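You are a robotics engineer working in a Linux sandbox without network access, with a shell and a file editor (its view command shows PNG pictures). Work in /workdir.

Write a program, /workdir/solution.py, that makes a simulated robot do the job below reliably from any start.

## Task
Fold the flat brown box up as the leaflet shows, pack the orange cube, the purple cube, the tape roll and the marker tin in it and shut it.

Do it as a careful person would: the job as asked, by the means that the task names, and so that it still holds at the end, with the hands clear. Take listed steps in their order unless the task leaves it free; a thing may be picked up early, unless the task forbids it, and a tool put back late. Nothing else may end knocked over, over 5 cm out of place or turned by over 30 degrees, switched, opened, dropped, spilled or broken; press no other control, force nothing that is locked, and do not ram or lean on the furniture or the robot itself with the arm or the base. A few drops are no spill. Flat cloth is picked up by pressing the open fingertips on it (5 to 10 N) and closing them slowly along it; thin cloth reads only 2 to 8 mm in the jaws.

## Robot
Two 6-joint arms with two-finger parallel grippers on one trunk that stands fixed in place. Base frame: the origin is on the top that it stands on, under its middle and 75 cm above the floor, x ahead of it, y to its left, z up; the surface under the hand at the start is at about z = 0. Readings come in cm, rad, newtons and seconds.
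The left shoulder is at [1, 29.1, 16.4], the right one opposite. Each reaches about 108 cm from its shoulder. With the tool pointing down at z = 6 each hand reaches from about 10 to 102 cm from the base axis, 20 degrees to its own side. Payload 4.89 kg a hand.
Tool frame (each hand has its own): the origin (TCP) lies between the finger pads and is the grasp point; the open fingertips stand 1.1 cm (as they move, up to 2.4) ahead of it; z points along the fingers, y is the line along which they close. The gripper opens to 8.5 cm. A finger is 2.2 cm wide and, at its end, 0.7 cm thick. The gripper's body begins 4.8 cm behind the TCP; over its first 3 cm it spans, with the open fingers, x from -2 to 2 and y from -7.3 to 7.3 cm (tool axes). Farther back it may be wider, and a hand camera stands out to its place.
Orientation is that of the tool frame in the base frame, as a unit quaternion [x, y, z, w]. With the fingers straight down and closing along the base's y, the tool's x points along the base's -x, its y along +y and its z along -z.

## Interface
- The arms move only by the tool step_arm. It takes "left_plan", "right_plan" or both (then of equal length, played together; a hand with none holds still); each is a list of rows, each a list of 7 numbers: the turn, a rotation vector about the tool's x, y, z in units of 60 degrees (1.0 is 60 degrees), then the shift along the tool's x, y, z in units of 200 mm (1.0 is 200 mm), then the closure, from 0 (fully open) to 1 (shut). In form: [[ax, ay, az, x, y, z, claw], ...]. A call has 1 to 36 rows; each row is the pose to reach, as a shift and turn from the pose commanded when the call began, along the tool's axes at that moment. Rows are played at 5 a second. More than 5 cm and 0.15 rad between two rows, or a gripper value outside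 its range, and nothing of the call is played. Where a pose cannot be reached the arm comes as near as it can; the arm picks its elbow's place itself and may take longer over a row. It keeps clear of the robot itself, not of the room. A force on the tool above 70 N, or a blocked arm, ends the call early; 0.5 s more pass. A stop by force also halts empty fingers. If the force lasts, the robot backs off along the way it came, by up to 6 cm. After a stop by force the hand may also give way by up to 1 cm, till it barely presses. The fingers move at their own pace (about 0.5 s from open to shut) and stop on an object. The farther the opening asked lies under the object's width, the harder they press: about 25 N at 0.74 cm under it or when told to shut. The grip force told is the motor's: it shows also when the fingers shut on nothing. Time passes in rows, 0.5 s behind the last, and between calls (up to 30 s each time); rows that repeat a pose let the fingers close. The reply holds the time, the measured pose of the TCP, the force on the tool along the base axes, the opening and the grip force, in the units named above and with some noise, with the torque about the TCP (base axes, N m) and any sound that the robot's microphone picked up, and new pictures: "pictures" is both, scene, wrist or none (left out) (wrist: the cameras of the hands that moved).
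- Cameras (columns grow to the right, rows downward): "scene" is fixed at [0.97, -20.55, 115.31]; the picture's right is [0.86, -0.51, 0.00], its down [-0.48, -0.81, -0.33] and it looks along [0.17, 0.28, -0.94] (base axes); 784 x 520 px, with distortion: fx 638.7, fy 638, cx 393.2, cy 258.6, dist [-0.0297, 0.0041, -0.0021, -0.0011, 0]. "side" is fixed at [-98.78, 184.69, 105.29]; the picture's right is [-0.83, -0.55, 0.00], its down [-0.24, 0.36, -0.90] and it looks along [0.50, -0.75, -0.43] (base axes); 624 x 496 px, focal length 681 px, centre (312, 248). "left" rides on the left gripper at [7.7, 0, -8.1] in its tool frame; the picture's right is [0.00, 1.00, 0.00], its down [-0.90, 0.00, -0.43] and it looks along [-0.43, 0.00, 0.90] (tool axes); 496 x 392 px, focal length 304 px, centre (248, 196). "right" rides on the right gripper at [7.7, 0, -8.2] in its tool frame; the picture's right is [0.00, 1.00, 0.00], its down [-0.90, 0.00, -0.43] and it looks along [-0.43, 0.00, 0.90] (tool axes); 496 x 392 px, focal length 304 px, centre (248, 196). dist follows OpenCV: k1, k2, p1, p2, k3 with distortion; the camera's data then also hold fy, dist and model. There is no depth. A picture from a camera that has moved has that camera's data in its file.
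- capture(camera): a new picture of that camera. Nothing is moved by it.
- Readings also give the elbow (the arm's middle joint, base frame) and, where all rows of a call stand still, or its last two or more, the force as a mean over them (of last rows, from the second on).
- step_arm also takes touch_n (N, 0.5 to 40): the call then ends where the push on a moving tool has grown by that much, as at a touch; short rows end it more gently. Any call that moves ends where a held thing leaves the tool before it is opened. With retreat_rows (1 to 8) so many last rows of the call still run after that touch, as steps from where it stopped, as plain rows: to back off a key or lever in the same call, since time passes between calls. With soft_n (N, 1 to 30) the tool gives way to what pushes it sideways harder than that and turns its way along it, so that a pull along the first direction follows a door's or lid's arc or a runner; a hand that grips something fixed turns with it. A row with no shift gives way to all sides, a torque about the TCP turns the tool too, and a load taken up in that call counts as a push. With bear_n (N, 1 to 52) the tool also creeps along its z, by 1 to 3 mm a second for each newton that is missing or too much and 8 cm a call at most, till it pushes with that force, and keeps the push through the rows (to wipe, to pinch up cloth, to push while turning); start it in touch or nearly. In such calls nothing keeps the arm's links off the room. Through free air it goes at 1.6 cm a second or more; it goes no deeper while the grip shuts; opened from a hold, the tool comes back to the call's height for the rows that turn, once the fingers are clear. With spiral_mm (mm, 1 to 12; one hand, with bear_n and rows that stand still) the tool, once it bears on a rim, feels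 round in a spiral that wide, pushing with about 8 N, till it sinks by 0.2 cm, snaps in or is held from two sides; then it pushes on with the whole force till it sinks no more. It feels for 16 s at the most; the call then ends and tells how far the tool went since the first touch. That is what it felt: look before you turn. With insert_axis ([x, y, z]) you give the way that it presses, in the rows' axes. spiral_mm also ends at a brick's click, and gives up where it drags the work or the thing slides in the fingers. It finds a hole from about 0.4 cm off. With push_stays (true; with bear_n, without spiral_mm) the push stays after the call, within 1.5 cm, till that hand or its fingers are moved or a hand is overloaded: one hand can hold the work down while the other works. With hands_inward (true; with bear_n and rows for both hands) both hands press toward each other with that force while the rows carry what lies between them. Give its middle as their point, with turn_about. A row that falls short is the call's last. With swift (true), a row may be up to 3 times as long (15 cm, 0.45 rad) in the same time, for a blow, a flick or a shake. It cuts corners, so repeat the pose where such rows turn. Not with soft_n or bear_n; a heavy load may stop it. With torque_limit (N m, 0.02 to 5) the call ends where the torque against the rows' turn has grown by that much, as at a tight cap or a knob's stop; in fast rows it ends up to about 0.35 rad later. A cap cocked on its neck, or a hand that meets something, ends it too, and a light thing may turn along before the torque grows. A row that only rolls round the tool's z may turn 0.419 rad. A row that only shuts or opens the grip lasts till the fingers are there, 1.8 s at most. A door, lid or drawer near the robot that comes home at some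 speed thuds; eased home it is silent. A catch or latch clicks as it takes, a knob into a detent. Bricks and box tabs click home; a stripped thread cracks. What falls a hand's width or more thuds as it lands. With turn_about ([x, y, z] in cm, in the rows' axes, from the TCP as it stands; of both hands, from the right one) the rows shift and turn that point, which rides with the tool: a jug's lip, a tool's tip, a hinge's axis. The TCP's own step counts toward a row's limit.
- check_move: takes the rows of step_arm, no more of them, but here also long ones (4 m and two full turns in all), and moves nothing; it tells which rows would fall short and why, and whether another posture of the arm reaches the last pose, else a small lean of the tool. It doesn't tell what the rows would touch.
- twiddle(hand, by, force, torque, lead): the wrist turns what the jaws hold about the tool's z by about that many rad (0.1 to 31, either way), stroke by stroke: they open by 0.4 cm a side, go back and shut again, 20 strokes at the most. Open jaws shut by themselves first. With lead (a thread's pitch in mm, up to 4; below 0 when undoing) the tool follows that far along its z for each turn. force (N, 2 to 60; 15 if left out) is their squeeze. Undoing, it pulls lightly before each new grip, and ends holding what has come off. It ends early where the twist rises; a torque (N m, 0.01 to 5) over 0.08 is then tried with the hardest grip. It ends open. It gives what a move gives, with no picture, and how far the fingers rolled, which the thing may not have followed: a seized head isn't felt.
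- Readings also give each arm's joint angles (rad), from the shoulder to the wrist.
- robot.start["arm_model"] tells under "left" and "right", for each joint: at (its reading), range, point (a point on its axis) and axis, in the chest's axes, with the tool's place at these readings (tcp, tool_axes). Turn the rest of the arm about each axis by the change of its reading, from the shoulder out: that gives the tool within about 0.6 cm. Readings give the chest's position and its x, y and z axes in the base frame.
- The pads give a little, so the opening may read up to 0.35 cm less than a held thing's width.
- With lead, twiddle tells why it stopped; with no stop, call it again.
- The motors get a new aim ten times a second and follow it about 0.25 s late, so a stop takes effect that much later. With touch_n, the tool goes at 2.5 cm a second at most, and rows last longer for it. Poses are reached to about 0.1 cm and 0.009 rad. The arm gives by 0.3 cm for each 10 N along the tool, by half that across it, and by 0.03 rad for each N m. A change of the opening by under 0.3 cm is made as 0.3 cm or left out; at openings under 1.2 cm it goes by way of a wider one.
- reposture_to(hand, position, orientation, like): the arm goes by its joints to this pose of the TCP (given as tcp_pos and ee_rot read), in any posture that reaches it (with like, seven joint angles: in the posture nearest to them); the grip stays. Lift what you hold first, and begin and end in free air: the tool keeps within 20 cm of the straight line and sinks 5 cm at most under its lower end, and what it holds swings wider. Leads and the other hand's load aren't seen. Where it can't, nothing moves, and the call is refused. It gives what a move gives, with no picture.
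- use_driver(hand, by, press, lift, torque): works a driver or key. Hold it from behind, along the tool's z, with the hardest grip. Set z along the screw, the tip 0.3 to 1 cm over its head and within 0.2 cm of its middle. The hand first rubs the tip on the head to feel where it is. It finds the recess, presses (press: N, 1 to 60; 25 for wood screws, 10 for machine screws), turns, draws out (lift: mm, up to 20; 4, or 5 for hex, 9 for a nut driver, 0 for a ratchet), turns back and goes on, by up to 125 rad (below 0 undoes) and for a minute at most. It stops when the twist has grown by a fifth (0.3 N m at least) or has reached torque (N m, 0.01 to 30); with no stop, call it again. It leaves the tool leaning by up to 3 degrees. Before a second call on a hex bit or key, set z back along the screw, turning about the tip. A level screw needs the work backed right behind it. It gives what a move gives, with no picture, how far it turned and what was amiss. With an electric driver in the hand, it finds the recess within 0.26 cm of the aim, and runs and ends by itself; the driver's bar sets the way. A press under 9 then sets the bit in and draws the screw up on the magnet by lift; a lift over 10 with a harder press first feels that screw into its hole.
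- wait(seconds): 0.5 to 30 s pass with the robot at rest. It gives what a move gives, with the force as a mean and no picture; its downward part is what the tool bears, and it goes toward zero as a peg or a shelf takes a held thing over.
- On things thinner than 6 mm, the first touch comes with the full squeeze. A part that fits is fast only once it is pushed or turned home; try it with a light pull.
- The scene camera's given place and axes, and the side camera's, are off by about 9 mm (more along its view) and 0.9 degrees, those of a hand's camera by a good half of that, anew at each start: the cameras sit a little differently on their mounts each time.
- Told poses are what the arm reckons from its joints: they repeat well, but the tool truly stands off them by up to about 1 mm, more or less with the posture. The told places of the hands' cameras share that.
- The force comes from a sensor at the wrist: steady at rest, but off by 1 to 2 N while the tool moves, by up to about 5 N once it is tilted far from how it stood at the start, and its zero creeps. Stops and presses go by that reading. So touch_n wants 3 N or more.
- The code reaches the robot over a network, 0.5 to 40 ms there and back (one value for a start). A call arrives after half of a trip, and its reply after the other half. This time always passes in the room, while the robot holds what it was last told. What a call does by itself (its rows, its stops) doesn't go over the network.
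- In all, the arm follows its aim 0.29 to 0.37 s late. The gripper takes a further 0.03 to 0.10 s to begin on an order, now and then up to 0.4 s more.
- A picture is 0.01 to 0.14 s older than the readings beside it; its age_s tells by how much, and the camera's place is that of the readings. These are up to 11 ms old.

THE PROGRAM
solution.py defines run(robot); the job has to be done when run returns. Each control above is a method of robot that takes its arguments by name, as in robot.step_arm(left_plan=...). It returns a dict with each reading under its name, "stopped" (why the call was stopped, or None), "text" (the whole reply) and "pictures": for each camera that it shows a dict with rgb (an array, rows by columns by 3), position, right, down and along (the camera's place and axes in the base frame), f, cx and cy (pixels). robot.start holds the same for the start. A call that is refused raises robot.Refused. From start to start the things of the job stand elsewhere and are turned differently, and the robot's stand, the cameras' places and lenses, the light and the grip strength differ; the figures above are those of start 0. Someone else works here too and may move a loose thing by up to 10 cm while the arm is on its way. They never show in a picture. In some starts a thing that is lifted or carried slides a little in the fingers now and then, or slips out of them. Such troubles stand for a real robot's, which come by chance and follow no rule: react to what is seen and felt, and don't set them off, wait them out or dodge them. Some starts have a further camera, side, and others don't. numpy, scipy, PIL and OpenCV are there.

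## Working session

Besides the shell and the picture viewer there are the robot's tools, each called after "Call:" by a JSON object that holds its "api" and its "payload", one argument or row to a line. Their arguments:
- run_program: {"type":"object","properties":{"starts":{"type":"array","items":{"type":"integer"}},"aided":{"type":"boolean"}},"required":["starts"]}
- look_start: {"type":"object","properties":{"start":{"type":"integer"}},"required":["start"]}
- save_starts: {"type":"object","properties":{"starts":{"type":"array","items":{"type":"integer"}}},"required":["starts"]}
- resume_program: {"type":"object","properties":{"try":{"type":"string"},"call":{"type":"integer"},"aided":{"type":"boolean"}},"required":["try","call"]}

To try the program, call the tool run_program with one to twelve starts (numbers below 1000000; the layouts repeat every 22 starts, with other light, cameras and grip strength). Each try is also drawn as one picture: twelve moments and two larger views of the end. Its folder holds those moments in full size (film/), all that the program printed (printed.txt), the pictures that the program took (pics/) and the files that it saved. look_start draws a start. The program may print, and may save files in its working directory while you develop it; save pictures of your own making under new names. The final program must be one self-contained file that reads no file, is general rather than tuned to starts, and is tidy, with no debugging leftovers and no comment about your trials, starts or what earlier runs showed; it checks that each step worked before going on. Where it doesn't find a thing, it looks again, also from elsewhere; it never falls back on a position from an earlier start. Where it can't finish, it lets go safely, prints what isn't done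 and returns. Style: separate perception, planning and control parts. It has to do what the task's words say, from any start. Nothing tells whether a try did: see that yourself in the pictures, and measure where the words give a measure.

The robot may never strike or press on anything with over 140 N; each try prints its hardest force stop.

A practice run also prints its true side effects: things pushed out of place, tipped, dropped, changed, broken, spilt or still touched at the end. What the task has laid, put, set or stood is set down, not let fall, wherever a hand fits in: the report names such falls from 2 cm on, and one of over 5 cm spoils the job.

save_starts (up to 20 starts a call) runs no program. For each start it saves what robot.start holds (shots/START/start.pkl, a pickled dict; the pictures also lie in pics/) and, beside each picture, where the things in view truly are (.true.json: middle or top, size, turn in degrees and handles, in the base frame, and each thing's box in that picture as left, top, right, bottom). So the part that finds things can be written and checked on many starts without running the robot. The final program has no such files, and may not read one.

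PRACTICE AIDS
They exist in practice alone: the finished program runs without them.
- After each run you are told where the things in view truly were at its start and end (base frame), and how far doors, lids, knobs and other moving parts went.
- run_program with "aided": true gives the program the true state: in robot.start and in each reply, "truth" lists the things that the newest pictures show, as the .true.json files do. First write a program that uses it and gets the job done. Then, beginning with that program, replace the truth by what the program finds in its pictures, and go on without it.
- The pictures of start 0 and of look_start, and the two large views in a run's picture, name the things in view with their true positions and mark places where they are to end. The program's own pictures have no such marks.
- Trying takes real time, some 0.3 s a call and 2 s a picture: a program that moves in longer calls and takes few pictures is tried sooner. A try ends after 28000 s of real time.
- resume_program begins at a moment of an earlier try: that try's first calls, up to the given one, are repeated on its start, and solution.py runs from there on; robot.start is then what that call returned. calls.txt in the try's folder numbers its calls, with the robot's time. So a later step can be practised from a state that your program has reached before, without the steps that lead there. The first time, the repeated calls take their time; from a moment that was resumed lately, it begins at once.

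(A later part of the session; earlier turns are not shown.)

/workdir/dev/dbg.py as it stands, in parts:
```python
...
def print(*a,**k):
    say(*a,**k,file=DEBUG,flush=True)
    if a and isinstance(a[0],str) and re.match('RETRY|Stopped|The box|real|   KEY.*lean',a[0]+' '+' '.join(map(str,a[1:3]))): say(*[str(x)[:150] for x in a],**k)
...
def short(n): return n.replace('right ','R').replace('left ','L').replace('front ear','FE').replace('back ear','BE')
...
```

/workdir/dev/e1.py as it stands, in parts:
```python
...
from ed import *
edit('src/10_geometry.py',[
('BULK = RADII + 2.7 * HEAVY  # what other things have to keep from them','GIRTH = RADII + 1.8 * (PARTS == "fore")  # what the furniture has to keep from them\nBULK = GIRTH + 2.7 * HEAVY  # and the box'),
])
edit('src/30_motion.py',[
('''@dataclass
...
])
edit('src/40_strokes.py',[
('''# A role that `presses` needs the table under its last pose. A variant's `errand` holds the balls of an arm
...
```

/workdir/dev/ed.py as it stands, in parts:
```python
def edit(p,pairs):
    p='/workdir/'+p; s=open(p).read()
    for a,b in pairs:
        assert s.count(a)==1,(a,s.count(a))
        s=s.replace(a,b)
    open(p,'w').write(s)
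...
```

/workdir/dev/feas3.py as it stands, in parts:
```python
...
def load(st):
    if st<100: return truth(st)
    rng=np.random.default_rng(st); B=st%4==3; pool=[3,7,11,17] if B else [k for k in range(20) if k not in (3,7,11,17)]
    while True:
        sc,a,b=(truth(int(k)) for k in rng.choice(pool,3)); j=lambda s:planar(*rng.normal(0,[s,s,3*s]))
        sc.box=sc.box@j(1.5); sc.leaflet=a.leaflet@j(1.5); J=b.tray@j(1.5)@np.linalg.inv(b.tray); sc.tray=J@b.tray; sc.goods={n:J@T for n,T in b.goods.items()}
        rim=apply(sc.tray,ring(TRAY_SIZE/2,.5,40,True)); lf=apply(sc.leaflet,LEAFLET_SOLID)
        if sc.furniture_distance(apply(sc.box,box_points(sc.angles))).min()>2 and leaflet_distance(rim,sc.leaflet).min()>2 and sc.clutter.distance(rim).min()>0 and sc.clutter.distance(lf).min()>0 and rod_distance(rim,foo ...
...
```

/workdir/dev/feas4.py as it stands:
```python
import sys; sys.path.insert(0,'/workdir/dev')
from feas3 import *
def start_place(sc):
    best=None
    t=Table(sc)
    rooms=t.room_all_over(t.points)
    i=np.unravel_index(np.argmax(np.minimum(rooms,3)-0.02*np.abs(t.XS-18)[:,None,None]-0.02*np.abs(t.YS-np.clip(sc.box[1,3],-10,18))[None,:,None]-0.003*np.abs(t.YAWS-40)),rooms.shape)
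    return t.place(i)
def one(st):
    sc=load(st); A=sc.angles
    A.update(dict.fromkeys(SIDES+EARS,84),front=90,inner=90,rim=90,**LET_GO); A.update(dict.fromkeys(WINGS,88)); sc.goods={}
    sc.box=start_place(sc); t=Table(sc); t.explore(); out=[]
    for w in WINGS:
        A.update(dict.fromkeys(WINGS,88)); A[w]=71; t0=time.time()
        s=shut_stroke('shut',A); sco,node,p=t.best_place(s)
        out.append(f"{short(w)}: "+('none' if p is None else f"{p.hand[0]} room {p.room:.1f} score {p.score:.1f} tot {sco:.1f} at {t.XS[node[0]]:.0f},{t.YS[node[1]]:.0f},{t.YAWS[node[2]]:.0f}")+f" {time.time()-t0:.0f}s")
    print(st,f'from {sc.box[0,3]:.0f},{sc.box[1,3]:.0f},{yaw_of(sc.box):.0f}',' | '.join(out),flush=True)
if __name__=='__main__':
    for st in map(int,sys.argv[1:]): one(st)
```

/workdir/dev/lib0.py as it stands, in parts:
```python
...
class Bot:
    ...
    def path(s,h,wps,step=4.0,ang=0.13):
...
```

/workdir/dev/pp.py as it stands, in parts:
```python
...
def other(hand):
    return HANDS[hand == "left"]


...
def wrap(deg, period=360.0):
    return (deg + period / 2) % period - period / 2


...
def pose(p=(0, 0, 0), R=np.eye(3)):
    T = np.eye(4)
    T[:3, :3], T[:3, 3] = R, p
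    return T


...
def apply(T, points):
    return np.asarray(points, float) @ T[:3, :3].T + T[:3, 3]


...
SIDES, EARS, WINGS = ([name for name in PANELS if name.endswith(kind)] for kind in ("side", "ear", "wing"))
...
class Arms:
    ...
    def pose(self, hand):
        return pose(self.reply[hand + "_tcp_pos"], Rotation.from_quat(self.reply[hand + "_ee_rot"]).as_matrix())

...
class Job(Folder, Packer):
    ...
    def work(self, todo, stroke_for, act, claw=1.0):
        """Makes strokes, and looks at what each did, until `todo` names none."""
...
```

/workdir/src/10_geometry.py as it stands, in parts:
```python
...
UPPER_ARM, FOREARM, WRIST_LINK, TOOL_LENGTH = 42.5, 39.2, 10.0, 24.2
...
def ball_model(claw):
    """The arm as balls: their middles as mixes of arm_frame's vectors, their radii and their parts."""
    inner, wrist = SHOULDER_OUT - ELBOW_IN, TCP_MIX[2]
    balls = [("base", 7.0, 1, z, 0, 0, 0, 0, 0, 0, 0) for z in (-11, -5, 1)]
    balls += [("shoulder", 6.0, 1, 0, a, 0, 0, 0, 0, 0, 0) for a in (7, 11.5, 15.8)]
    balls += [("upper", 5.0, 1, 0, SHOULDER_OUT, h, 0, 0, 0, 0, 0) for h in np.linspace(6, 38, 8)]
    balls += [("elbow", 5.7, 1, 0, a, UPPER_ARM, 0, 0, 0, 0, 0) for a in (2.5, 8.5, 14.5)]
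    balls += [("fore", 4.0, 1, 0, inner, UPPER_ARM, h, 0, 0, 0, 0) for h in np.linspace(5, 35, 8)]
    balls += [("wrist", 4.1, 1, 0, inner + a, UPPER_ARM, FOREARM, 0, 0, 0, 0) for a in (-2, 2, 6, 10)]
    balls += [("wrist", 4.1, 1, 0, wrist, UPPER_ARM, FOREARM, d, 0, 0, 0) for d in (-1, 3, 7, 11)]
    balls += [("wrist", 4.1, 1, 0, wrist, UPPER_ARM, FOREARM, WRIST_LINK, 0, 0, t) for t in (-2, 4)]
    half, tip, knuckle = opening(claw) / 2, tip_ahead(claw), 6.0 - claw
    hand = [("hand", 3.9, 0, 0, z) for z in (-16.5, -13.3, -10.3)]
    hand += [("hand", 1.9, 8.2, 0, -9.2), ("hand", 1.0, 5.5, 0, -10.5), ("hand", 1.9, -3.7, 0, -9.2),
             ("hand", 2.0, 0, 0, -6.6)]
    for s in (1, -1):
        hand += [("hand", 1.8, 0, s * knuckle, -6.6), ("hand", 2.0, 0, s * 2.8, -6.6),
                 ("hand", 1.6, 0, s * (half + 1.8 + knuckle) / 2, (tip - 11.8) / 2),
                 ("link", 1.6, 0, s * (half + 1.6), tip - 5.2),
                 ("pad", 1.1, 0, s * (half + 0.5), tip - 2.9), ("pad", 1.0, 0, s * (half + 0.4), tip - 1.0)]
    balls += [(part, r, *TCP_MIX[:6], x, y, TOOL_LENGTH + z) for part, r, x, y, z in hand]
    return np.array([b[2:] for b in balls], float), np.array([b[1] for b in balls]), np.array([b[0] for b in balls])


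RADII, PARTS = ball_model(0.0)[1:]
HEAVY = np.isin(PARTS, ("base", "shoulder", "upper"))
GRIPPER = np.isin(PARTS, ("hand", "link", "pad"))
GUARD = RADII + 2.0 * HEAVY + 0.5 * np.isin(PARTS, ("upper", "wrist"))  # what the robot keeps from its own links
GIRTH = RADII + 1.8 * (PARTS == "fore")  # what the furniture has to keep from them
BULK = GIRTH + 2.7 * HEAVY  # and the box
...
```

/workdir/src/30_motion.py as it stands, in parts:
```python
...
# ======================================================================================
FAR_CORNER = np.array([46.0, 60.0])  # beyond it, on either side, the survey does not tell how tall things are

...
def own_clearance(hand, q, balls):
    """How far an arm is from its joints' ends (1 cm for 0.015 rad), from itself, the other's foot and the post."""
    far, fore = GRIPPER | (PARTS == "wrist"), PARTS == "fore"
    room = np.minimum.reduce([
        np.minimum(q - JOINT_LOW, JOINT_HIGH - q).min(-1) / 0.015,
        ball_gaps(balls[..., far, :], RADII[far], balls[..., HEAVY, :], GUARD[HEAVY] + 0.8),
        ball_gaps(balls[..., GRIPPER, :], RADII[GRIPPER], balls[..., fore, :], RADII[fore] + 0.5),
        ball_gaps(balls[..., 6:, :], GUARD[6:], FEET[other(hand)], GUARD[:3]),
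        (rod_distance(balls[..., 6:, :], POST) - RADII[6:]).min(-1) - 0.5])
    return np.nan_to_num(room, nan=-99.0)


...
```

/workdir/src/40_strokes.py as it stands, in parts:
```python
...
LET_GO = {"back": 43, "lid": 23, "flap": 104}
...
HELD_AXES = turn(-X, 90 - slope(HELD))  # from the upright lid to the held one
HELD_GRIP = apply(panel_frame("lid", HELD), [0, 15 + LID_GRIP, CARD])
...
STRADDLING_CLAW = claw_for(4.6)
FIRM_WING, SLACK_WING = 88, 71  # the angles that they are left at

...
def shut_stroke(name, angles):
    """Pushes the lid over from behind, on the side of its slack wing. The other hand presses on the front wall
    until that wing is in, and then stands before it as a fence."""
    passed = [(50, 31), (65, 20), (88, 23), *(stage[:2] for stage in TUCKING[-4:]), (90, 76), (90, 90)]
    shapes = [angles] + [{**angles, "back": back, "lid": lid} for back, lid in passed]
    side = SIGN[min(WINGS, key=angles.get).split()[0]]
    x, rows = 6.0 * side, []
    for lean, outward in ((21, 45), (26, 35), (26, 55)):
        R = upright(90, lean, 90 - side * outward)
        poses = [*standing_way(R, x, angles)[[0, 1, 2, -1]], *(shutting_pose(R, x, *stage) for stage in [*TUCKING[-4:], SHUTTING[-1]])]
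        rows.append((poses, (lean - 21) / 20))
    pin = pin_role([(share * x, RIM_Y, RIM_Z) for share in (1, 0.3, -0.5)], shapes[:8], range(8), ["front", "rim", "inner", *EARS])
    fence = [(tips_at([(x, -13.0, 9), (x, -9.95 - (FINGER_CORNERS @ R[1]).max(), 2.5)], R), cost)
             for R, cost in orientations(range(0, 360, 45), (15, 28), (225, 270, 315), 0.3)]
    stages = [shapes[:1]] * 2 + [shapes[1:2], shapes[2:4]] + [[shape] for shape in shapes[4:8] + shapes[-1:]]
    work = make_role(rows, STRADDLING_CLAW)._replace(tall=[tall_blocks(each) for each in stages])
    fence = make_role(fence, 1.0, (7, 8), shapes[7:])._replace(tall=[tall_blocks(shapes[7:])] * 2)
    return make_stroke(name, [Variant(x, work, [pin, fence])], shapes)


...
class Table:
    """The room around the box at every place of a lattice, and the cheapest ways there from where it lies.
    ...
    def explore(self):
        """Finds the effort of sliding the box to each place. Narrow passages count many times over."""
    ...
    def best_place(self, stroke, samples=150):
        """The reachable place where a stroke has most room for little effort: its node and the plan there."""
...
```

```bash
cd /workdir; cat > dev/w1.py <<'E'
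import sys; sys.path.insert(0,'/workdir/dev')
from st import *
run=sys.argv[1]
L=pickle.load(open(f'/workdir/runs/{run}/log.pkl','rb')); C=pickle.load(open(f'/workdir/runs/{run}/calls.pkl','rb'))
ends=[e for e in L if e['tag']=='check' and e['angles']['flap']==172][1:]
seen=set()
for e in ends:
    h=e['hand']; ho=other(h); Rb=e['box'][:3,:3]@HELD_AXES; inv=np.linalg.inv(e['box']@pose(HELD_GRIP,HELD_AXES))
    rows=[c for c in C if e['call']-13<=c[0]<=e['call'] and c[0] not in seen]
    for n,name,k,r in rows:
        seen.add(n)
        P=lambda hand:pose(r[hand+'_tcp_pos'],Rotation.from_quat(r[hand+'_ee_rot']).as_matrix())
        tip=apply(inv,apply(P(h),[0,0,2.36])); Rh=Rb.T@P(ho)[:3,:3]
        print(n,name[:4],'tip',tip.round(1),'F',(Rb.T@r[h+'_contact_force']).round(1),'| hold yaw',round(wrap(np.degrees(np.arctan2(Rh[1,0],Rh[0,0])),180),1),'w',r[ho+'_grip_width'],'F',(Rb.T@r[ho+'_contact_force']).round(1),'M',(100*Rb.T@r[ho+'_wrist_torque']).round(0))
    print('   tool z',(Rb.T@P(h)[:3,:3]).round(2)[:,2],'x',(Rb.T@P(h)[:3,:3]).round(2)[:,0])
E
OMP_NUM_THREADS=1 python3 dev/w1.py 107_start53;  OMP_NUM_THREADS=1 python3 dev/w1.py 107_start54
```

```text
352 step tip [ -7.4 -30.2   9.4] F [ 0.   1.2 -0.7] | hold yaw 0.2 w 0.84 F [-1.  -0.5  1.1] M [  9. -10.   6.]
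353 step tip [ 8.7 -9.4  8.2] F [-0.8 -0.8 -0.1] | hold yaw 0.2 w 0.84 F [-1.1 -0.4  1.3] M [  3. -14.   0.]
354 step tip [12.   2.4  5.7] F [-0.7 -0.5 -0. ] | hold yaw 0.2 w 0.84 F [-1.  -0.5  1.3] M [  6. -15.   3.]
355 step tip [11.8  4.1 -0.3] F [-1.2  0.  -0.1] | hold yaw 0.2 w 0.84 F [-1.1 -0.3  1.2] M [  5. -14.   5.]
356 step tip [12.8  1.7 -0.3] F [ 0.1  3.9 -0.1] | hold yaw 0.5 w 0.88 F [-2.9 -3.8  0.7] M [  8. -19. -34.]
357 step tip [12.7  1.1 -0.3] F [-0.2  5.5  0.3] | hold yaw 2.6 w 1.0 F [-2.  -5.5  0.7] M [-12.  -8. -59.]
358 step tip [12.6  0.3 -0.3] F [ 2.2  5.6 -0.5] | hold yaw 6.7 w 1.24 F [-4.9 -6.   1.6] M [-17. -11. -68.]
359 step tip [12.3 -0.3 -0.3] F [ 3.2  5.9 -0.1] | hold yaw 13.1 w 1.52 F [-5.1 -6.6  1.3] M [ -6.  -8. -76.]
360 step tip [11.6 -0.7 -0.3] F [ 3.   6.2 -1.5] | hold yaw 20.2 w 1.68 F [-4.9 -6.2  2.3] M [ -3. -18. -77.]
361 step tip [11.  -0.9 -0.4] F [ 7.5  2.6 -1.9] | hold yaw 11.0 w 1.28 F [-9.  -2.3  3.4] M [ -3.  -3. -42.]
362 step tip [10.1 -1.3 -0.3] F [ 6.6  0.6 -2. ] | hold yaw -0.2 w 0.84 F [-7.8 -1.3  2.8] M [  5. -13. -19.]
363 step tip [ 6.7 -2.3 -0.3] F [ 5.  -2.5 -0.5] | hold yaw 0.3 w 0.84 F [-7.1  1.8  1. ] M [-2. -9.  3.]
364 step tip [ 6.7 -2.3 -0.3] F [ 4.9 -2.3 -0.3] | hold yaw 0.3 w 0.84 F [-6.8  1.7  1.2] M [-0. -7.  3.]
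   tool z [-0.46  0.54 -0.71] x [0.14 0.83 0.54]
366 step tip [ 6.5 -1.8 -0.3] F [ 7.7 -7.2 -1.1] | hold yaw 0.7 w 0.84 F [-9.6  5.9  1.7] M [  9. -14.  34.]
367 wait tip [ 6.5 -1.7 -0.2] F [ 7.7 -7.1 -1. ] | hold yaw 0.8 w 0.84 F [-9.4  6.   1.9] M [12. -4. 34.]
   tool z [-0.45  0.54 -0.71] x [0.14 0.83 0.53]
371 step tip [ -8.9 -26.7  14.2] F [ 0.2  0.4 -0.7] | hold yaw -0.0 w 0.84 F [-0.5  1.1  1.8] M [-15.  -5.  -5.]
372 step tip [-11.7   2.5   5.5] F [-0.6  0.2 -0.1] | hold yaw -0.0 w 0.84 F [-0.5  0.8  1.6] M [-15.  -8.  -6.]
373 step tip [-11.8   4.2  -0.1] F [-3.1 -0.1  5.8] | hold yaw -0.1 w 0.8 F [ 0.6  0.9 -2.7] M [-10. -36. -11.]
374 step tip [-13.3   1.8  -0.2] F [-0.7  5.   2.9] | hold yaw -0.2 w 0.96 F [-1.4 -3.3 -1.1] M [-30. -23.  47.]
375 step tip [-13.2   1.2  -0.3] F [-2.7  5.3  3.9] | hold yaw -3.8 w 1.2 F [ 0.4 -3.9 -0.9] M [-31. -30.  57.]
376 step tip [-13.1   0.7  -0.3] F [-5.1  6.6  2.9] | hold yaw -11.9 w 1.56 F [ 3.6 -5.2  0.5] M [ -8. -20.  74.]
377 step tip [-12.7   0.1  -0.3] F [-4.4  7.1  2. ] | hold yaw -20.4 w 1.88 F [ 2.6 -6.2  1. ] M [-29. -26.  87.]
378 step tip [-12.2  -0.4  -0.3] F [-5.5  5.5  1.7] | hold yaw -20.9 w 1.88 F [ 4.4 -4.2  0.5] M [-28. -26.  70.]
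379 step tip [-11.5  -1.1  -0.3] F [-8.6  1.8  1.6] | hold yaw -11.1 w 1.52 F [ 7.1 -1.2  0.1] M [-17. -30.  44.]
380 step tip [-10.4  -1.8  -0.3] F [-8.9  1.5  2.5] | hold yaw 0.6 w 1.08 F [ 7.2 -0.7 -0.2] M [-15. -39.  39.]
381 step tip [-9.  -2.3 -0.4] F [-24.4   0.9   1.5] | hold yaw 0.8 w 1.2 F [21.5  0.1  0.6] M [-18. -66.  47.]
382 step tip [-9.  -2.3 -0.4] F [-23.8   1.    1.4] | hold yaw 0.8 w 1.2 F [21.3  0.3  0.3] M [-19. -66.  47.]
383 wait tip [-9.  -2.3 -0.4] F [-23.7   1.    1.4] | hold yaw 0.8 w 1.2 F [21.   0.6  0.5] M [-19. -67.  47.]
   tool z [-0.02  0.71 -0.71] x [-1.   -0.01  0.02]
327 step tip [ -9.3 -29.4   9.6] F [-0.5 -0.  -0.2] | hold yaw 0.1 w 0.84 F [-0.6  0.4  0.1] M [-6. -1. -4.]
328 step tip [ 7.6 -9.9 18.5] F [-1.  -0.4  0.2] | hold yaw -0.2 w 0.84 F [-0.7  0.3  0.2] M [-10. -13.  -0.]
329 step tip [11.9  2.5  5.5] F [-0.5 -0.6  0.6] | hold yaw -0.2 w 0.84 F [-0.6  0.4 -0.1] M [ -9. -12.  -2.]
330 step tip [11.9  4.1 -0.3] F [-0.9 -0.   0.8] | hold yaw -0.2 w 0.84 F [-0.4  0.3 -0.1] M [-12. -11.  -1.]
331 step tip [12.8  1.7 -0.3] F [ 0.   3.2 -0.3] | hold yaw 0.6 w 0.87 F [-1.3 -2.4  0.6] M [-13. -11. -34.]
332 step tip [12.7  1.  -0.3] F [-0.2  4.3 -0.1] | hold yaw 2.7 w 0.99 F [-1.1 -4.9 -0.5] M [ -5.  -1. -59.]
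333 step tip [12.6  0.3 -0.3] F [1.4 4.9 0.3] | hold yaw 6.9 w 1.24 F [-3.1 -5.6  0.3] M [-11.   4. -71.]
334 step tip [12.3 -0.3 -0.3] F [ 2.7  5.9 -0.8] | hold yaw 13.0 w 1.49 F [-3.8 -5.2  1.7] M [ -5.   8. -77.]
335 step tip [11.6 -0.7 -0.3] F [2.4 6.  0.6] | hold yaw 19.6 w 1.61 F [-3.4 -5.9 -0.2] M [-13.   3. -85.]
336 step tip [11.  -1.  -0.3] F [ 7.2  2.1 -1.2] | hold yaw 11.1 w 1.27 F [-8.1 -1.8  1.6] M [ -7.   1. -46.]
337 step tip [10.1 -1.4 -0.3] F [ 5.8 -0.7 -1.1] | hold yaw -0.2 w 0.84 F [-7.7  0.6  1. ] M [ -1.   5. -17.]
338 step tip [ 6.7 -2.3 -0.2] F [ 5.1 -3.3  0.3] | hold yaw 0.1 w 0.84 F [-6.2  2.5  0.1] M [-11.   9.  -1.]
339 step tip [ 6.7 -2.3 -0.2] F [ 4.9 -3.2  0.6] | hold yaw 0.1 w 0.84 F [-5.7  2.1  0.2] M [-7. 12. -1.]
   tool z [-0.45  0.54 -0.71] x [0.15 0.83 0.54]
341 step tip [ 6.5 -1.7 -0.2] F [ 7.5 -7.1 -1.2] | hold yaw 0.5 w 0.87 F [-7.8  6.6  1.3] M [-5.  7. 29.]
342 wait tip [ 6.5 -1.7 -0.2] F [ 6.9 -7.  -0.7] | hold yaw 0.5 w 0.87 F [-7.8  6.5  1. ] M [-3.  5. 28.]
   tool z [-0.45  0.54 -0.71] x [0.15 0.83 0.54]
347 step tip [-10.1  -5.5   8.1] F [-0.4  0.5  0.2] | hold yaw -0.2 w 0.84 F [ 0.2 -0.2  1.2] M [-9.  3. -8.]
348 step tip [-11.3   2.4   5.5] F [-0.7  0.4  0.8] | hold yaw -0.2 w 0.84 F [ 0.5 -0.2  0.9] M [-11.   7.  -6.]
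349 step tip [-11.4   3.9  -0.2] F [-0.8 -0.3  3.8] | hold yaw -0.2 w 0.84 F [ 0.   0.8 -0.9] M [ -6.  -1. -10.]
350 step tip [-12.2   1.9  -0.3] F [-0.7  4.7  1.6] | hold yaw -0.2 w 0.93 F [-0.3 -4.2 -0.1] M [-16.  -7.  40.]
351 step tip [-12.7   0.9  -0.3] F [-1.9  4.9  0.4] | hold yaw -3.3 w 1.08 F [ 2.  -5.4  1.2] M [-16. -10.  53.]
352 step tip [-12.8  -0.1  -0.4] F [-2.5  6.3  0.7] | hold yaw -8.7 w 1.4 F [ 2.2 -5.8  1.1] M [-19.  -7.  67.]
353 step tip [-12.4  -1.   -0.4] F [-2.5  6.6 -0. ] | hold yaw -17.1 w 1.64 F [ 2.1 -5.5  2.4] M [-10.   1.  74.]
354 step tip [-11.8  -1.4  -0.4] F [-5.5  7.2  2.2] | hold yaw -20.7 w 1.71 F [ 4.2 -7.4  0.6] M [-15.   3.  85.]
355 step tip [-11.2  -1.8  -0.4] F [-7.8  2.5 -0.4] | hold yaw -10.9 w 1.33 F [ 7.6 -1.8  2.6] M [-15. -12.  37.]
356 step tip [-10.4  -1.9  -0.4] F [-7.4  2.2 -0.3] | hold yaw 0.4 w 0.87 F [ 6.6 -1.9  1.5] M [-20.  -3.  25.]
357 step tip [-8.1 -2.6 -0.4] F [-6.5 -0.3  0.1] | hold yaw 0.1 w 0.84 F [6.3 0.6 1.4] M [-6. -1.  9.]
358 step tip [-8.1 -2.6 -0.4] F [-6.9 -0.2  0. ] | hold yaw 0.1 w 0.84 F [6.2 0.5 1.6] M [-4. -0. 10.]
359 wait tip [-8.1 -2.6 -0.4] F [-6.3 -0.3 -0.1] | hold yaw 0.1 w 0.84 F [5.6 0.3 1.5] M [-1.  1.  9.]
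   tool z [ 0.45  0.54 -0.71] x [-0.53 -0.48 -0.7 ]
```

```bash
cd /workdir; cp -r src src_107; cat dev/feas3.py | head -40; python3 - <<'E'
import sys; sys.path.insert(0,'dev')
from ed import *
edit('src/10_geometry.py',[
('''    balls += [("fore", 4.0, 1, 0, inner, UPPER_ARM, h, 0, 0, 0, 0) for h in np.linspace(5, 35, 8)]
    balls += [("wrist", 4.1, 1, 0, inner + a, UPPER_ARM, FOREARM, 0, 0, 0, 0) for a in (-2, 2, 6, 10)]
''','''    balls += [("fore", 4.0, 1, 0, inner, UPPER_ARM, h, 0, 0, 0, 0) for h in np.linspace(5, 35, 8)]
    balls += [("cuff", 4.1, 1, 0, inner + a, UPPER_ARM, FOREARM, 0, 0, 0, 0) for a in (-2, 2)]
    balls += [("wrist", 4.1, 1, 0, inner + a, UPPER_ARM, FOREARM, 0, 0, 0, 0) for a in (6, 10)]
'''),
('''GUARD = RADII + 2.0 * HEAVY + 0.5 * np.isin(PARTS, ("upper", "wrist"))''','''WRIST = np.isin(PARTS, ("cuff", "wrist"))
GUARD = RADII + 2.0 * HEAVY + 0.5 * (WRIST | (PARTS == "upper"))'''),
('''GIRTH = RADII + 1.8 * (PARTS == "fore")''','''GIRTH = RADII + 1.8 * np.isin(PARTS, ("fore", "cuff"))'''),
])
edit('src/30_motion.py',[('GRIPPER | (PARTS == "wrist")','GRIPPER | WRIST'),('[46.0, 60.0]','[43.0, 60.0]')])
E
sed -i 's/GRIPPER | (PARTS == "wrist")/GRIPPER | WRIST/' dev/st.py; bash dev/mk.sh; (OMP_NUM_THREADS=1 python3 dev/feas4.py 0 1 2 3 4 5 6 7 8 9 > /tmp/a.txt &  OMP_NUM_THREADS=1 python3 dev/feas4.py 10 11 12 13 14 15 16 17 18 19 21 >/tmp/b.txt; wait); cat /tmp/a.txt /tmp/b.txt
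```

```text
import sys; sys.path.insert(0,'/workdir/dev')
from pp import *
import json,glob,time,io,contextlib
np.set_printoptions(precision=2,suppress=True,linewidth=200)
def short(n): return n.replace('right ','R').replace('left ','L').replace('front ear','FE').replace('back ear','BE')
def truth(st):
    sc=Scene()
    for f in sorted(glob.glob(f'/workdir/shots/{st}/pics/*.true.json')):
        t=json.load(open(f))
        for t in (t if isinstance(t,list) else t['things']):
            n=t['name']
            if n=='flat brown box': sc.box=planar(*t['centre'][:2],t['yaw'])
            elif n=='flat box leaflet': sc.leaflet=planar(*t['centre'][:2],t['yaw']+90)@pose([-LEAFLET_DEPTH/2,0,0])
            elif n in GOODS: sc.goods[n]=shifted(planar(*t['centre'][:2],t['yaw']),.4*Z)
            elif n=='goods tray': sc.tray=planar(*t['centre'][:2],t['yaw'])
    if st==8: sc.goods['tape roll']=shifted(planar(4.4,-26.4,16),.4*Z)
    if sc.tray is None: sc.tray=planar(*np.mean([T[:2,3] for T in sc.goods.values()],0),yaw_of(sc.goods['tape roll']))
    B=sc.box[1,3]<0; dx=5*(sc.box[1,3]>0 and st not in (8,15)); dy=45*(not B)
    blocks=((planar(48.1+dx,10.1+dy,0),np.array([5.5,5.5,8])),(planar(28.3+dx,43.3+dy,-4),np.array([13,10,3.])),(planar(43.6+dx,-83.6+dy,142),np.array([5.5,8,9.])),(planar(77+dx,-39.8+dy,0),np.array([16,20,9.])))
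    sc.clutter=Clutter(blocks_distance(GROUND,blocks)<0,9.0)
    return sc
def load(st):
    if st<100: return truth(st)
    rng=np.random.default_rng(st); B=st%4==3; pool=[3,7,11,17] if B else [k for k in range(20) if k not in (3,7,11,17)]
    while True:
        sc,a,b=(truth(int(k)) for k in rng.choice(pool,3)); j=lambda s:planar(*rng.normal(0,[s,s,3*s]))
        sc.box=sc.box@j(1.5); sc.leaflet=a.leaflet@j(1.5); J=b.tray@j(1.5)@np.linalg.inv(b.tray); sc.tray=J@b.tray; sc.goods={n:J@T for n,T in b.goods.items()}
        rim=apply(sc.tray,ring(TRAY_SIZE/2,.5,40,True)); lf=apply(sc.leaflet,LEAFLET_SOLID)
        if sc.furniture_distance(apply(sc.box,box_points(sc.angles))).min()>2 and leaflet_distance(rim,sc.leaflet).min()>2 and sc.clutter.distance(rim).min()>0 and sc.clutter.distance(lf).min()>0 and rod_distance(rim,footprints(8)).min()>-1 and sc.box[0,3]>7 and lf[:,0].min()>27: return sc
class FakeArms:
    reply={'time_s':0}
class Dry(Bench):
    moves=0
    def note(s,tag): s.moves+=1; s.out.append(f'{tag}({s.scene.box[0,3]:.0f},{s.scene.box[1,3]:.0f},{yaw_of(s.scene.box):.0f})')
    def slide(s,way):
        hand,keys,count,claw=plan_slide(s.scene,way)
        if hand is None: raise Failed('no slide')
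        s.scene.box=way[count-1]; s.note('>' if count==len(way) else '>part')
    def tow(s,way,*a): s.scene.box=way[-1]; s.note('tow')
    def inspect(s,*a): pass
0 from 18,18,85 Rwing: r room 1.3 score 0.7 tot 0.2 at 15,14,-100 2s | Lwing: l room 0.2 score -0.4 tot -0.5 at 24,8,45 2s
1 from 18,18,85 Rwing: r room 1.4 score 0.8 tot -0.1 at 16,12,-100 2s | Lwing: l room -0.4 score -1.0 tot -1.4 at 22,20,85 2s
2 from 18,18,85 Rwing: r room 1.2 score 0.6 tot 0.0 at 19,11,-100 2s | Lwing: l room 0.6 score -0.2 tot -0.4 at 26,9,50 2s
3 from 17,-10,-10 Rwing: l room 1.5 score 0.9 tot 0.8 at 17,-7,-10 1s | Lwing: l room 1.2 score 0.3 tot -0.5 at 13,-16,-45 2s
4 from 18,18,85 Rwing: r room -0.2 score -0.8 tot -1.5 at 13,17,-100 2s | Lwing: l room -0.3 score -0.9 tot -1.3 at 14,17,70 2s
5 from 18,17,80 Rwing: l room 1.1 score 0.5 tot 0.2 at 27,3,0 3s | Lwing: l room 0.1 score -0.5 tot -1.0 at 12,18,70 2s
6 from 18,18,85 Rwing: l room 1.3 score 0.7 tot 0.4 at 32,13,0 2s | Lwing: l room 0.1 score -0.5 tot -1.0 at 12,18,70 3s
7 from 16,-15,100 Rwing: l room 1.5 score 0.9 tot 0.1 at 17,-6,-5 2s | Lwing: r room 0.4 score -0.2 tot -1.1 at 18,17,-100 2s
8 from 18,18,85 Rwing: l room 1.5 score 0.9 tot 0.4 at 26,-1,15 2s | Lwing: l room 1.4 score 0.8 tot 0.4 at 30,-12,20 2s
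9 from 17,18,85 Rwing: l room -0.8 score -1.4 tot -2.6 at 16,-1,-10 3s | Lwing: l room 0.1 score -0.5 tot -1.0 at 12,18,70 2s
10 from 18,18,85 Rwing: r room 0.3 score -0.0 tot -1.5 at 7,20,-100 3s | Lwing: l room -0.0 score -0.6 tot -0.9 at 21,7,40 2s
11 from 20,-10,10 Rwing: l room 1.5 score 1.2 tot 1.1 at 21,-11,-5 2s | Lwing: l room 1.5 score 0.9 tot 0.7 at 15,-18,-55 2s
12 from 18,18,85 Rwing: l room 1.5 score 0.9 tot 0.5 at 15,12,-40 2s | Lwing: l room -0.3 score -0.9 tot -1.4 at 17,18,75 2s
13 from 18,18,85 Rwing: r room -0.2 score -1.0 tot -1.6 at 15,14,-100 2s | Lwing: l room 0.1 score -0.5 tot -1.0 at 12,18,70 2s
14 from 18,16,80 Rwing: r room 0.8 score 0.2 tot -0.4 at 19,8,-100 2s | Lwing: l room 0.5 score -0.3 tot -0.5 at 25,7,40 3s
15 from 16,16,75 Rwing: l room -3.5 score -3.5 tot -5.6 at 9,14,-40 3s | Lwing: l room 0.1 score -0.5 tot -1.0 at 12,18,70 2s
16 from 18,18,85 Rwing: r room 1.2 score 0.4 tot -0.5 at 16,12,-100 3s | Lwing: l room -0.2 score -0.8 tot -0.9 at 20,8,40 3s
17 from 20,-10,10 Rwing: l room 1.5 score 1.2 tot 1.1 at 21,-11,5 2s | Lwing: l room 1.5 score 0.9 tot 0.5 at 14,-18,-55 2s
18 from 18,18,85 Rwing: l room 1.4 score 0.8 tot 0.4 at 14,11,-40 2s | Lwing: l room 0.2 score -0.4 tot -1.1 at 13,19,75 3s
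19 from 18,18,85 Rwing: r room 0.5 score -0.3 tot -1.2 at 15,13,-100 2s | Lwing: l room 0.1 score -0.5 tot -1.0 at 12,18,70 2s
numpy/_core/fromnumeric.py:3860: RuntimeWarning: Mean of empty slice.
  return _methods._mean(a, axis=axis, dtype=dtype,
numpy/_core/_methods.py:144: RuntimeWarning: invalid value encountered in scalar divide
  ret = ret.dtype.type(ret / rcount)
Traceback (most recent call last):
  File "/workdir/dev/feas4.py", line 19, in <module>
    for st in map(int,sys.argv[1:]): one(st)
                                     ~~~^^^^
  File "/workdir/dev/feas4.py", line 10, in one
    sc=load(st); A=sc.angles
  File "/workdir/dev/feas3.py", line 23, in load
    if st<100: return truth(st)
                      ~~~~~^^^^
  File "/workdir/dev/feas3.py", line 17, in truth
    if sc.tray is None: sc.tray=planar(*np.mean([T[:2,3] for T in sc.goods.values()],0),yaw_of(sc.goods['tape roll']))
                                ~~~~~~^^^^^^^^^^^^^^^^^^^^^^^^^^^^^^^^^^^^^^^^^^^^^^^^^^^^^^^^^^^^^^^^^^^^^^^^^^^^^^^^
TypeError: Value after * must be an iterable, not numpy.float64
```

```bash
cd /workdir; cp src_107/10_geometry.py src_107/30_motion.py src/; sed -i 's/GRIPPER | WRIST/GRIPPER | (PARTS == "wrist")/' dev/st.py; python3 - <<'E'
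import sys; sys.path.insert(0,'dev')
from ed import *
edit('src/10_geometry.py',[('np.linspace(5, 35, 8)','np.linspace(5, FOREARM, 9)')])
edit('src/30_motion.py',[('[46.0, 60.0]','[43.0, 60.0]')])
edit('src/40_strokes.py',[('for lean, outward in ((21, 45), (26, 35), (26, 55)):','for lean, outward in SHUT_LEANS:'),('FIRM_WING, SLACK_WING = 88','SHUT_LEANS = [(21, 45), (26, 35), (26, 55)]\nFIRM_WING, SLACK_WING = 88')])
E
bash dev/mk.sh; cat > dev/feas7.py <<'E'
import sys; sys.path.insert(0,'/workdir/dev')
from feas4 import *
import pp
fam=[(21,45),(26,35),(26,55),(26,15),(33,45),(33,25),(33,62),(42,45),(42,20),(42,65)]
for st in map(int,sys.argv[1:]):
    sc=load(st); A=sc.angles
    A.update(dict.fromkeys(SIDES+EARS,84),front=90,inner=90,rim=90,**LET_GO); A.update(dict.fromkeys(WINGS,88)); sc.goods={}
    sc.box=start_place(sc); t=Table(sc); t.explore()
    for w in WINGS:
        A.update(dict.fromkeys(WINGS,88)); A[w]=71; out=[]
        for f in fam:
            pp.SHUT_LEANS[:]=[f]; s=shut_stroke('shut',A); v=s.variants[0]
            if not len(v.work.poses): out.append('-'); continue
            s=s._replace(variants=[v._replace(work=v.work._replace(costs=0*v.work.costs))])
            sco,node,p=t.best_place(s)
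            out.append('none' if p is None else f"{p.hand[0]}{p.room:4.1f}@{t.XS[node[0]]:.0f},{t.YS[node[1]]:.0f},{t.YAWS[node[2]]:.0f}")
        print(st,short(w),*[f'{o:17s}' for o in out],flush=True)
E
echo "(21,45),(26,35),(26,55),(26,15),(33,45),(33,25),(33,62),(42,45),(42,20),(42,65)"; (OMP_NUM_THREADS=1 python3 dev/feas7.py 1 4 9 > /tmp/a.txt &  OMP_NUM_THREADS=1 python3 dev/feas7.py 10 13 15 >/tmp/b.txt; wait); cat /tmp/a.txt /tmp/b.txt
```

```text
(21,45),(26,35),(26,55),(26,15),(33,45),(33,25),(33,62),(42,45),(42,20),(42,65)
1 Rwing r 0.6@13,18,-100  r 1.4@16,12,-100  r 1.4@16,13,-100  r 1.3@11,18,-100  r 1.4@15,13,-100  r 0.7@12,17,-100  r 1.4@16,13,-100  r 1.4@15,13,-100  r 0.3@11,17,-100  r 1.4@16,13,-100 
1 Lwing l 0.2@21,11,45    l 0.8@18,9,40     l 0.7@19,9,35     l 0.2@6,20,90     l 0.8@21,11,40    l 0.2@20,9,45     l 0.2@22,10,35    l-0.7@21,13,40    l 0.7@20,10,50    r-3.3@22,19,90   
4 Rwing r-0.2@13,17,-100  r 0.1@12,17,-100  r-0.1@13,18,-100  r 0.0@11,16,-100  r 0.1@13,17,-100  r-0.1@12,15,-100  r-0.5@14,16,-100  r-0.1@13,16,-100  r-0.8@10,16,-100  r-0.2@14,15,-100 
4 Lwing l 0.3@13,18,70    l-0.7@12,17,70    l-1.6@22,21,85    l 0.0@7,20,90     l-2.5@21,14,65    l-1.5@11,18,80    r-3.3@20,19,95    l-4.0@12,17,75    l 1.2@21,12,55    l-3.8@22,20,90   
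9 Rwing l-0.8@16,-1,-10   l-1.8@17,-1,-10   l-1.8@18,0,-5     l-1.3@18,-1,-10   l-2.0@18,-1,-5    l-1.5@17,0,0      l-2.3@17,0,-5     l-2.0@17,0,0      l-1.0@18,0,0      l-2.5@17,0,0     
9 Lwing l 0.2@12,18,70    l-0.5@11,17,70    l-1.6@10,18,65    l-0.6@10,19,85    l-2.4@12,18,70    l-1.0@9,19,85     l-3.3@14,11,20    l-2.3@6,19,65     l-0.7@17,12,55    l-2.5@14,11,15   
10 Rwing r 0.3@7,20,-100   r-0.1@6,20,-100   r 0.3@7,21,-100   l-0.5@23,3,-10    l-1.8@13,13,-35   l-1.9@23,5,-10    l-1.5@14,12,-30   l-2.3@22,16,-15   l-2.1@25,3,-5     r-0.8@6,21,-95   
10 Lwing l 0.3@16,20,80    l-0.7@12,17,70    l 0.4@21,11,40    l 0.3@20,9,50     l 1.0@23,12,45    l 1.0@21,11,50    l 0.2@22,10,35    l 0.6@23,14,45    l 1.4@22,12,55    l-1.6@23,13,40   
13 Rwing r-0.5@15,14,-100  r 0.4@14,13,-100  r-0.2@15,14,-100  r-0.1@6,19,-100   r 0.4@14,14,-100  l-1.8@24,3,10     r 0.1@15,14,-100  r 0.2@14,14,-100  l-1.0@26,3,10     r 0.3@14,15,-100 
13 Lwing l 0.2@12,18,70    l-0.7@12,17,70    l 0.7@22,10,40    l 0.3@20,9,50     l 0.8@21,11,40    l 0.6@23,12,55    l 0.2@22,10,35    l-0.6@23,11,40    l 1.4@22,12,55    l-1.4@23,15,35   
15 Rwing l-3.5@9,14,-40    none              none              r-2.7@10,15,-40   none              none              none              none              none              none             
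15 Lwing l 0.3@16,20,80    l-0.7@12,17,70    l-1.6@10,18,65    l-0.1@8,20,90     l-2.5@19,18,75    l-1.8@15,19,85    l-3.9@9,17,65     l-2.3@6,19,65     l-2.2@10,20,90    r-3.5@6,17,75    
```

```bash
cd /workdir; cat > dev/feas8.py <<'E'
import sys; sys.path.insert(0,'/workdir/dev')
from feas4 import *
import pp
for st in map(int,sys.argv[1:]):
    sc=load(st); A=sc.angles
    A.update(dict.fromkeys(SIDES+EARS,84),front=90,inner=90,rim=90,**LET_GO); A.update(dict.fromkeys(WINGS,88)); sc.goods={}
    for w in WINGS:
        A.update(dict.fromkeys(WINGS,88)); A[w]=71; out=[]; s=shut_stroke('shut',A)
        for lo in (105,135,165,195,225):
            Table.YAWS=np.arange(lo,lo+30.,5); t=Table(sc); t.effort=np.zeros((len(t.XS),len(t.YS),len(t.YAWS)))
            sco,node,p=t.best_place(s)
            out.append('none' if p is None else f"{p.hand[0]}{p.room:4.1f}/{sco:4.1f}@{t.XS[node[0]]:.0f},{t.YS[node[1]]:.0f},{t.YAWS[node[2]]:.0f}")
        print(st,short(w),*[f'{o:22s}' for o in out],flush=True)
E
(OMP_NUM_THREADS=1 python3 dev/feas8.py 1 4 9 0 2 > /tmp/a.txt &  OMP_NUM_THREADS=1 python3 dev/feas8.py 10 13 15 14 16 >/tmp/b.txt; wait); cat /tmp/a.txt /tmp/b.txt
```

```text
1 Rwing r-0.9/-2.0@46,-11,105  r-3.1/-3.9@22,14,160   r 0.6/-0.3@42,-7,190   r 0.6/ 0.0@16,13,220   r 1.1/ 0.5@15,15,225  
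1 Lwing r-0.6/-1.4@21,17,130   r 1.4/ 0.5@21,13,160   r 1.4/ 1.1@21,13,165   r 1.5/ 0.9@21,12,195   r 0.2/-1.4@6,16,235   
4 Rwing none                   r-3.1/-4.0@22,14,160   l-3.2/-3.6@21,20,170   r 0.9/ 0.0@14,15,220   r 1.5/ 0.5@15,19,235  
4 Lwing r-0.6/-1.6@21,17,130   r 1.2/ 0.3@22,15,160   r 1.4/ 0.6@22,14,165   r-0.2/-1.2@20,14,195   r-1.6/-2.8@9,14,235   
9 Rwing none                   none                   l-3.7/-4.6@20,20,170   r-0.7/-2.1@12,16,220   r 0.6/-0.7@10,17,235  
9 Lwing l-4.0/-4.7@16,22,105   r-1.2/-2.6@18,20,145   r 0.8/ 0.3@18,10,170   r-1.3/-2.3@14,10,195   none                  
0 Rwing l-1.3/-2.3@27,6,105    r-0.8/-1.3@26,14,160   r 0.0/-1.0@27,14,165   r 1.5/ 0.6@23,9,220    r 1.5/ 0.9@17,19,235  
0 Lwing r 1.4/ 0.1@26,18,130   r 1.5/ 1.2@24,19,135   r 1.5/ 1.2@20,11,170   r 1.0/ 0.7@23,13,195   r 0.7/-0.4@7,16,240   
2 Rwing l-1.0/-1.6@29,6,105    r 0.9/-0.5@29,12,160   r 1.0/-0.2@31,15,190   r 0.3/ 0.0@19,12,215   r 1.5/ 0.9@18,19,235  
2 Lwing r 1.5/ 1.1@26,18,130   r 1.5/ 1.2@25,20,135   r 1.5/ 1.2@28,16,185   r 1.4/ 1.1@22,13,195   r 1.4/ 0.2@9,14,240   
10 Rwing r-4.4/-5.1@24,13,110   r-1.4/-2.6@25,14,160   r-1.2/-2.5@26,14,170   r 0.6/ 0.0@16,13,220   r 1.5/ 0.9@15,17,230  
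10 Lwing r-0.5/-1.0@22,17,130   r 1.5/ 0.9@23,11,160   r 1.5/ 1.2@20,11,170   r 0.3/ 0.0@18,10,195   r-0.5/-2.0@6,17,235   
13 Rwing r-2.8/-3.9@25,10,105   r-2.6/-3.4@23,13,160   r-2.1/-2.9@24,13,170   r 0.6/-0.0@15,13,220   r 1.5/ 0.9@15,18,235  
13 Lwing r-0.6/-1.4@21,17,130   r 1.5/ 0.9@22,12,160   r 1.5/ 1.2@19,11,185   r 1.5/ 0.9@20,10,195   r-0.0/-1.6@6,16,235   
15 Rwing none                   none                   l-3.8/-4.6@18,20,175   r-2.1/-3.9@10,16,220   r 0.5/-1.3@10,18,235  
15 Lwing l-4.0/-5.0@16,22,105   r-1.6/-3.0@17,21,140   r 1.2/-0.2@16,6,180    r-1.8/-3.0@14,9,195    none                  
14 Rwing l-1.0/-1.7@29,6,105    r-0.9/-1.9@25,13,155   r-2.1/-2.4@24,13,170   r 0.7/ 0.1@22,10,220   r 1.5/ 0.9@16,17,230  
14 Lwing r 0.2/-0.8@24,18,130   r 1.5/ 0.9@23,11,160   r 1.5/ 1.2@24,13,190   r 1.5/ 1.2@24,13,195   r 1.0/-0.1@7,16,240   
16 Rwing l 0.9/ 0.4@44,-18,105  r-2.6/-3.5@23,13,160   r-2.1/-3.2@24,13,170   r 1.1/ 0.2@22,10,220   r 1.5/ 0.9@16,17,230  
16 Lwing r-0.5/-1.3@22,17,130   r 1.5/-0.0@25,4,160    r 1.5/ 1.2@21,12,190   r 1.4/ 1.1@22,13,195   r 1.2/-0.8@6,15,235   
```

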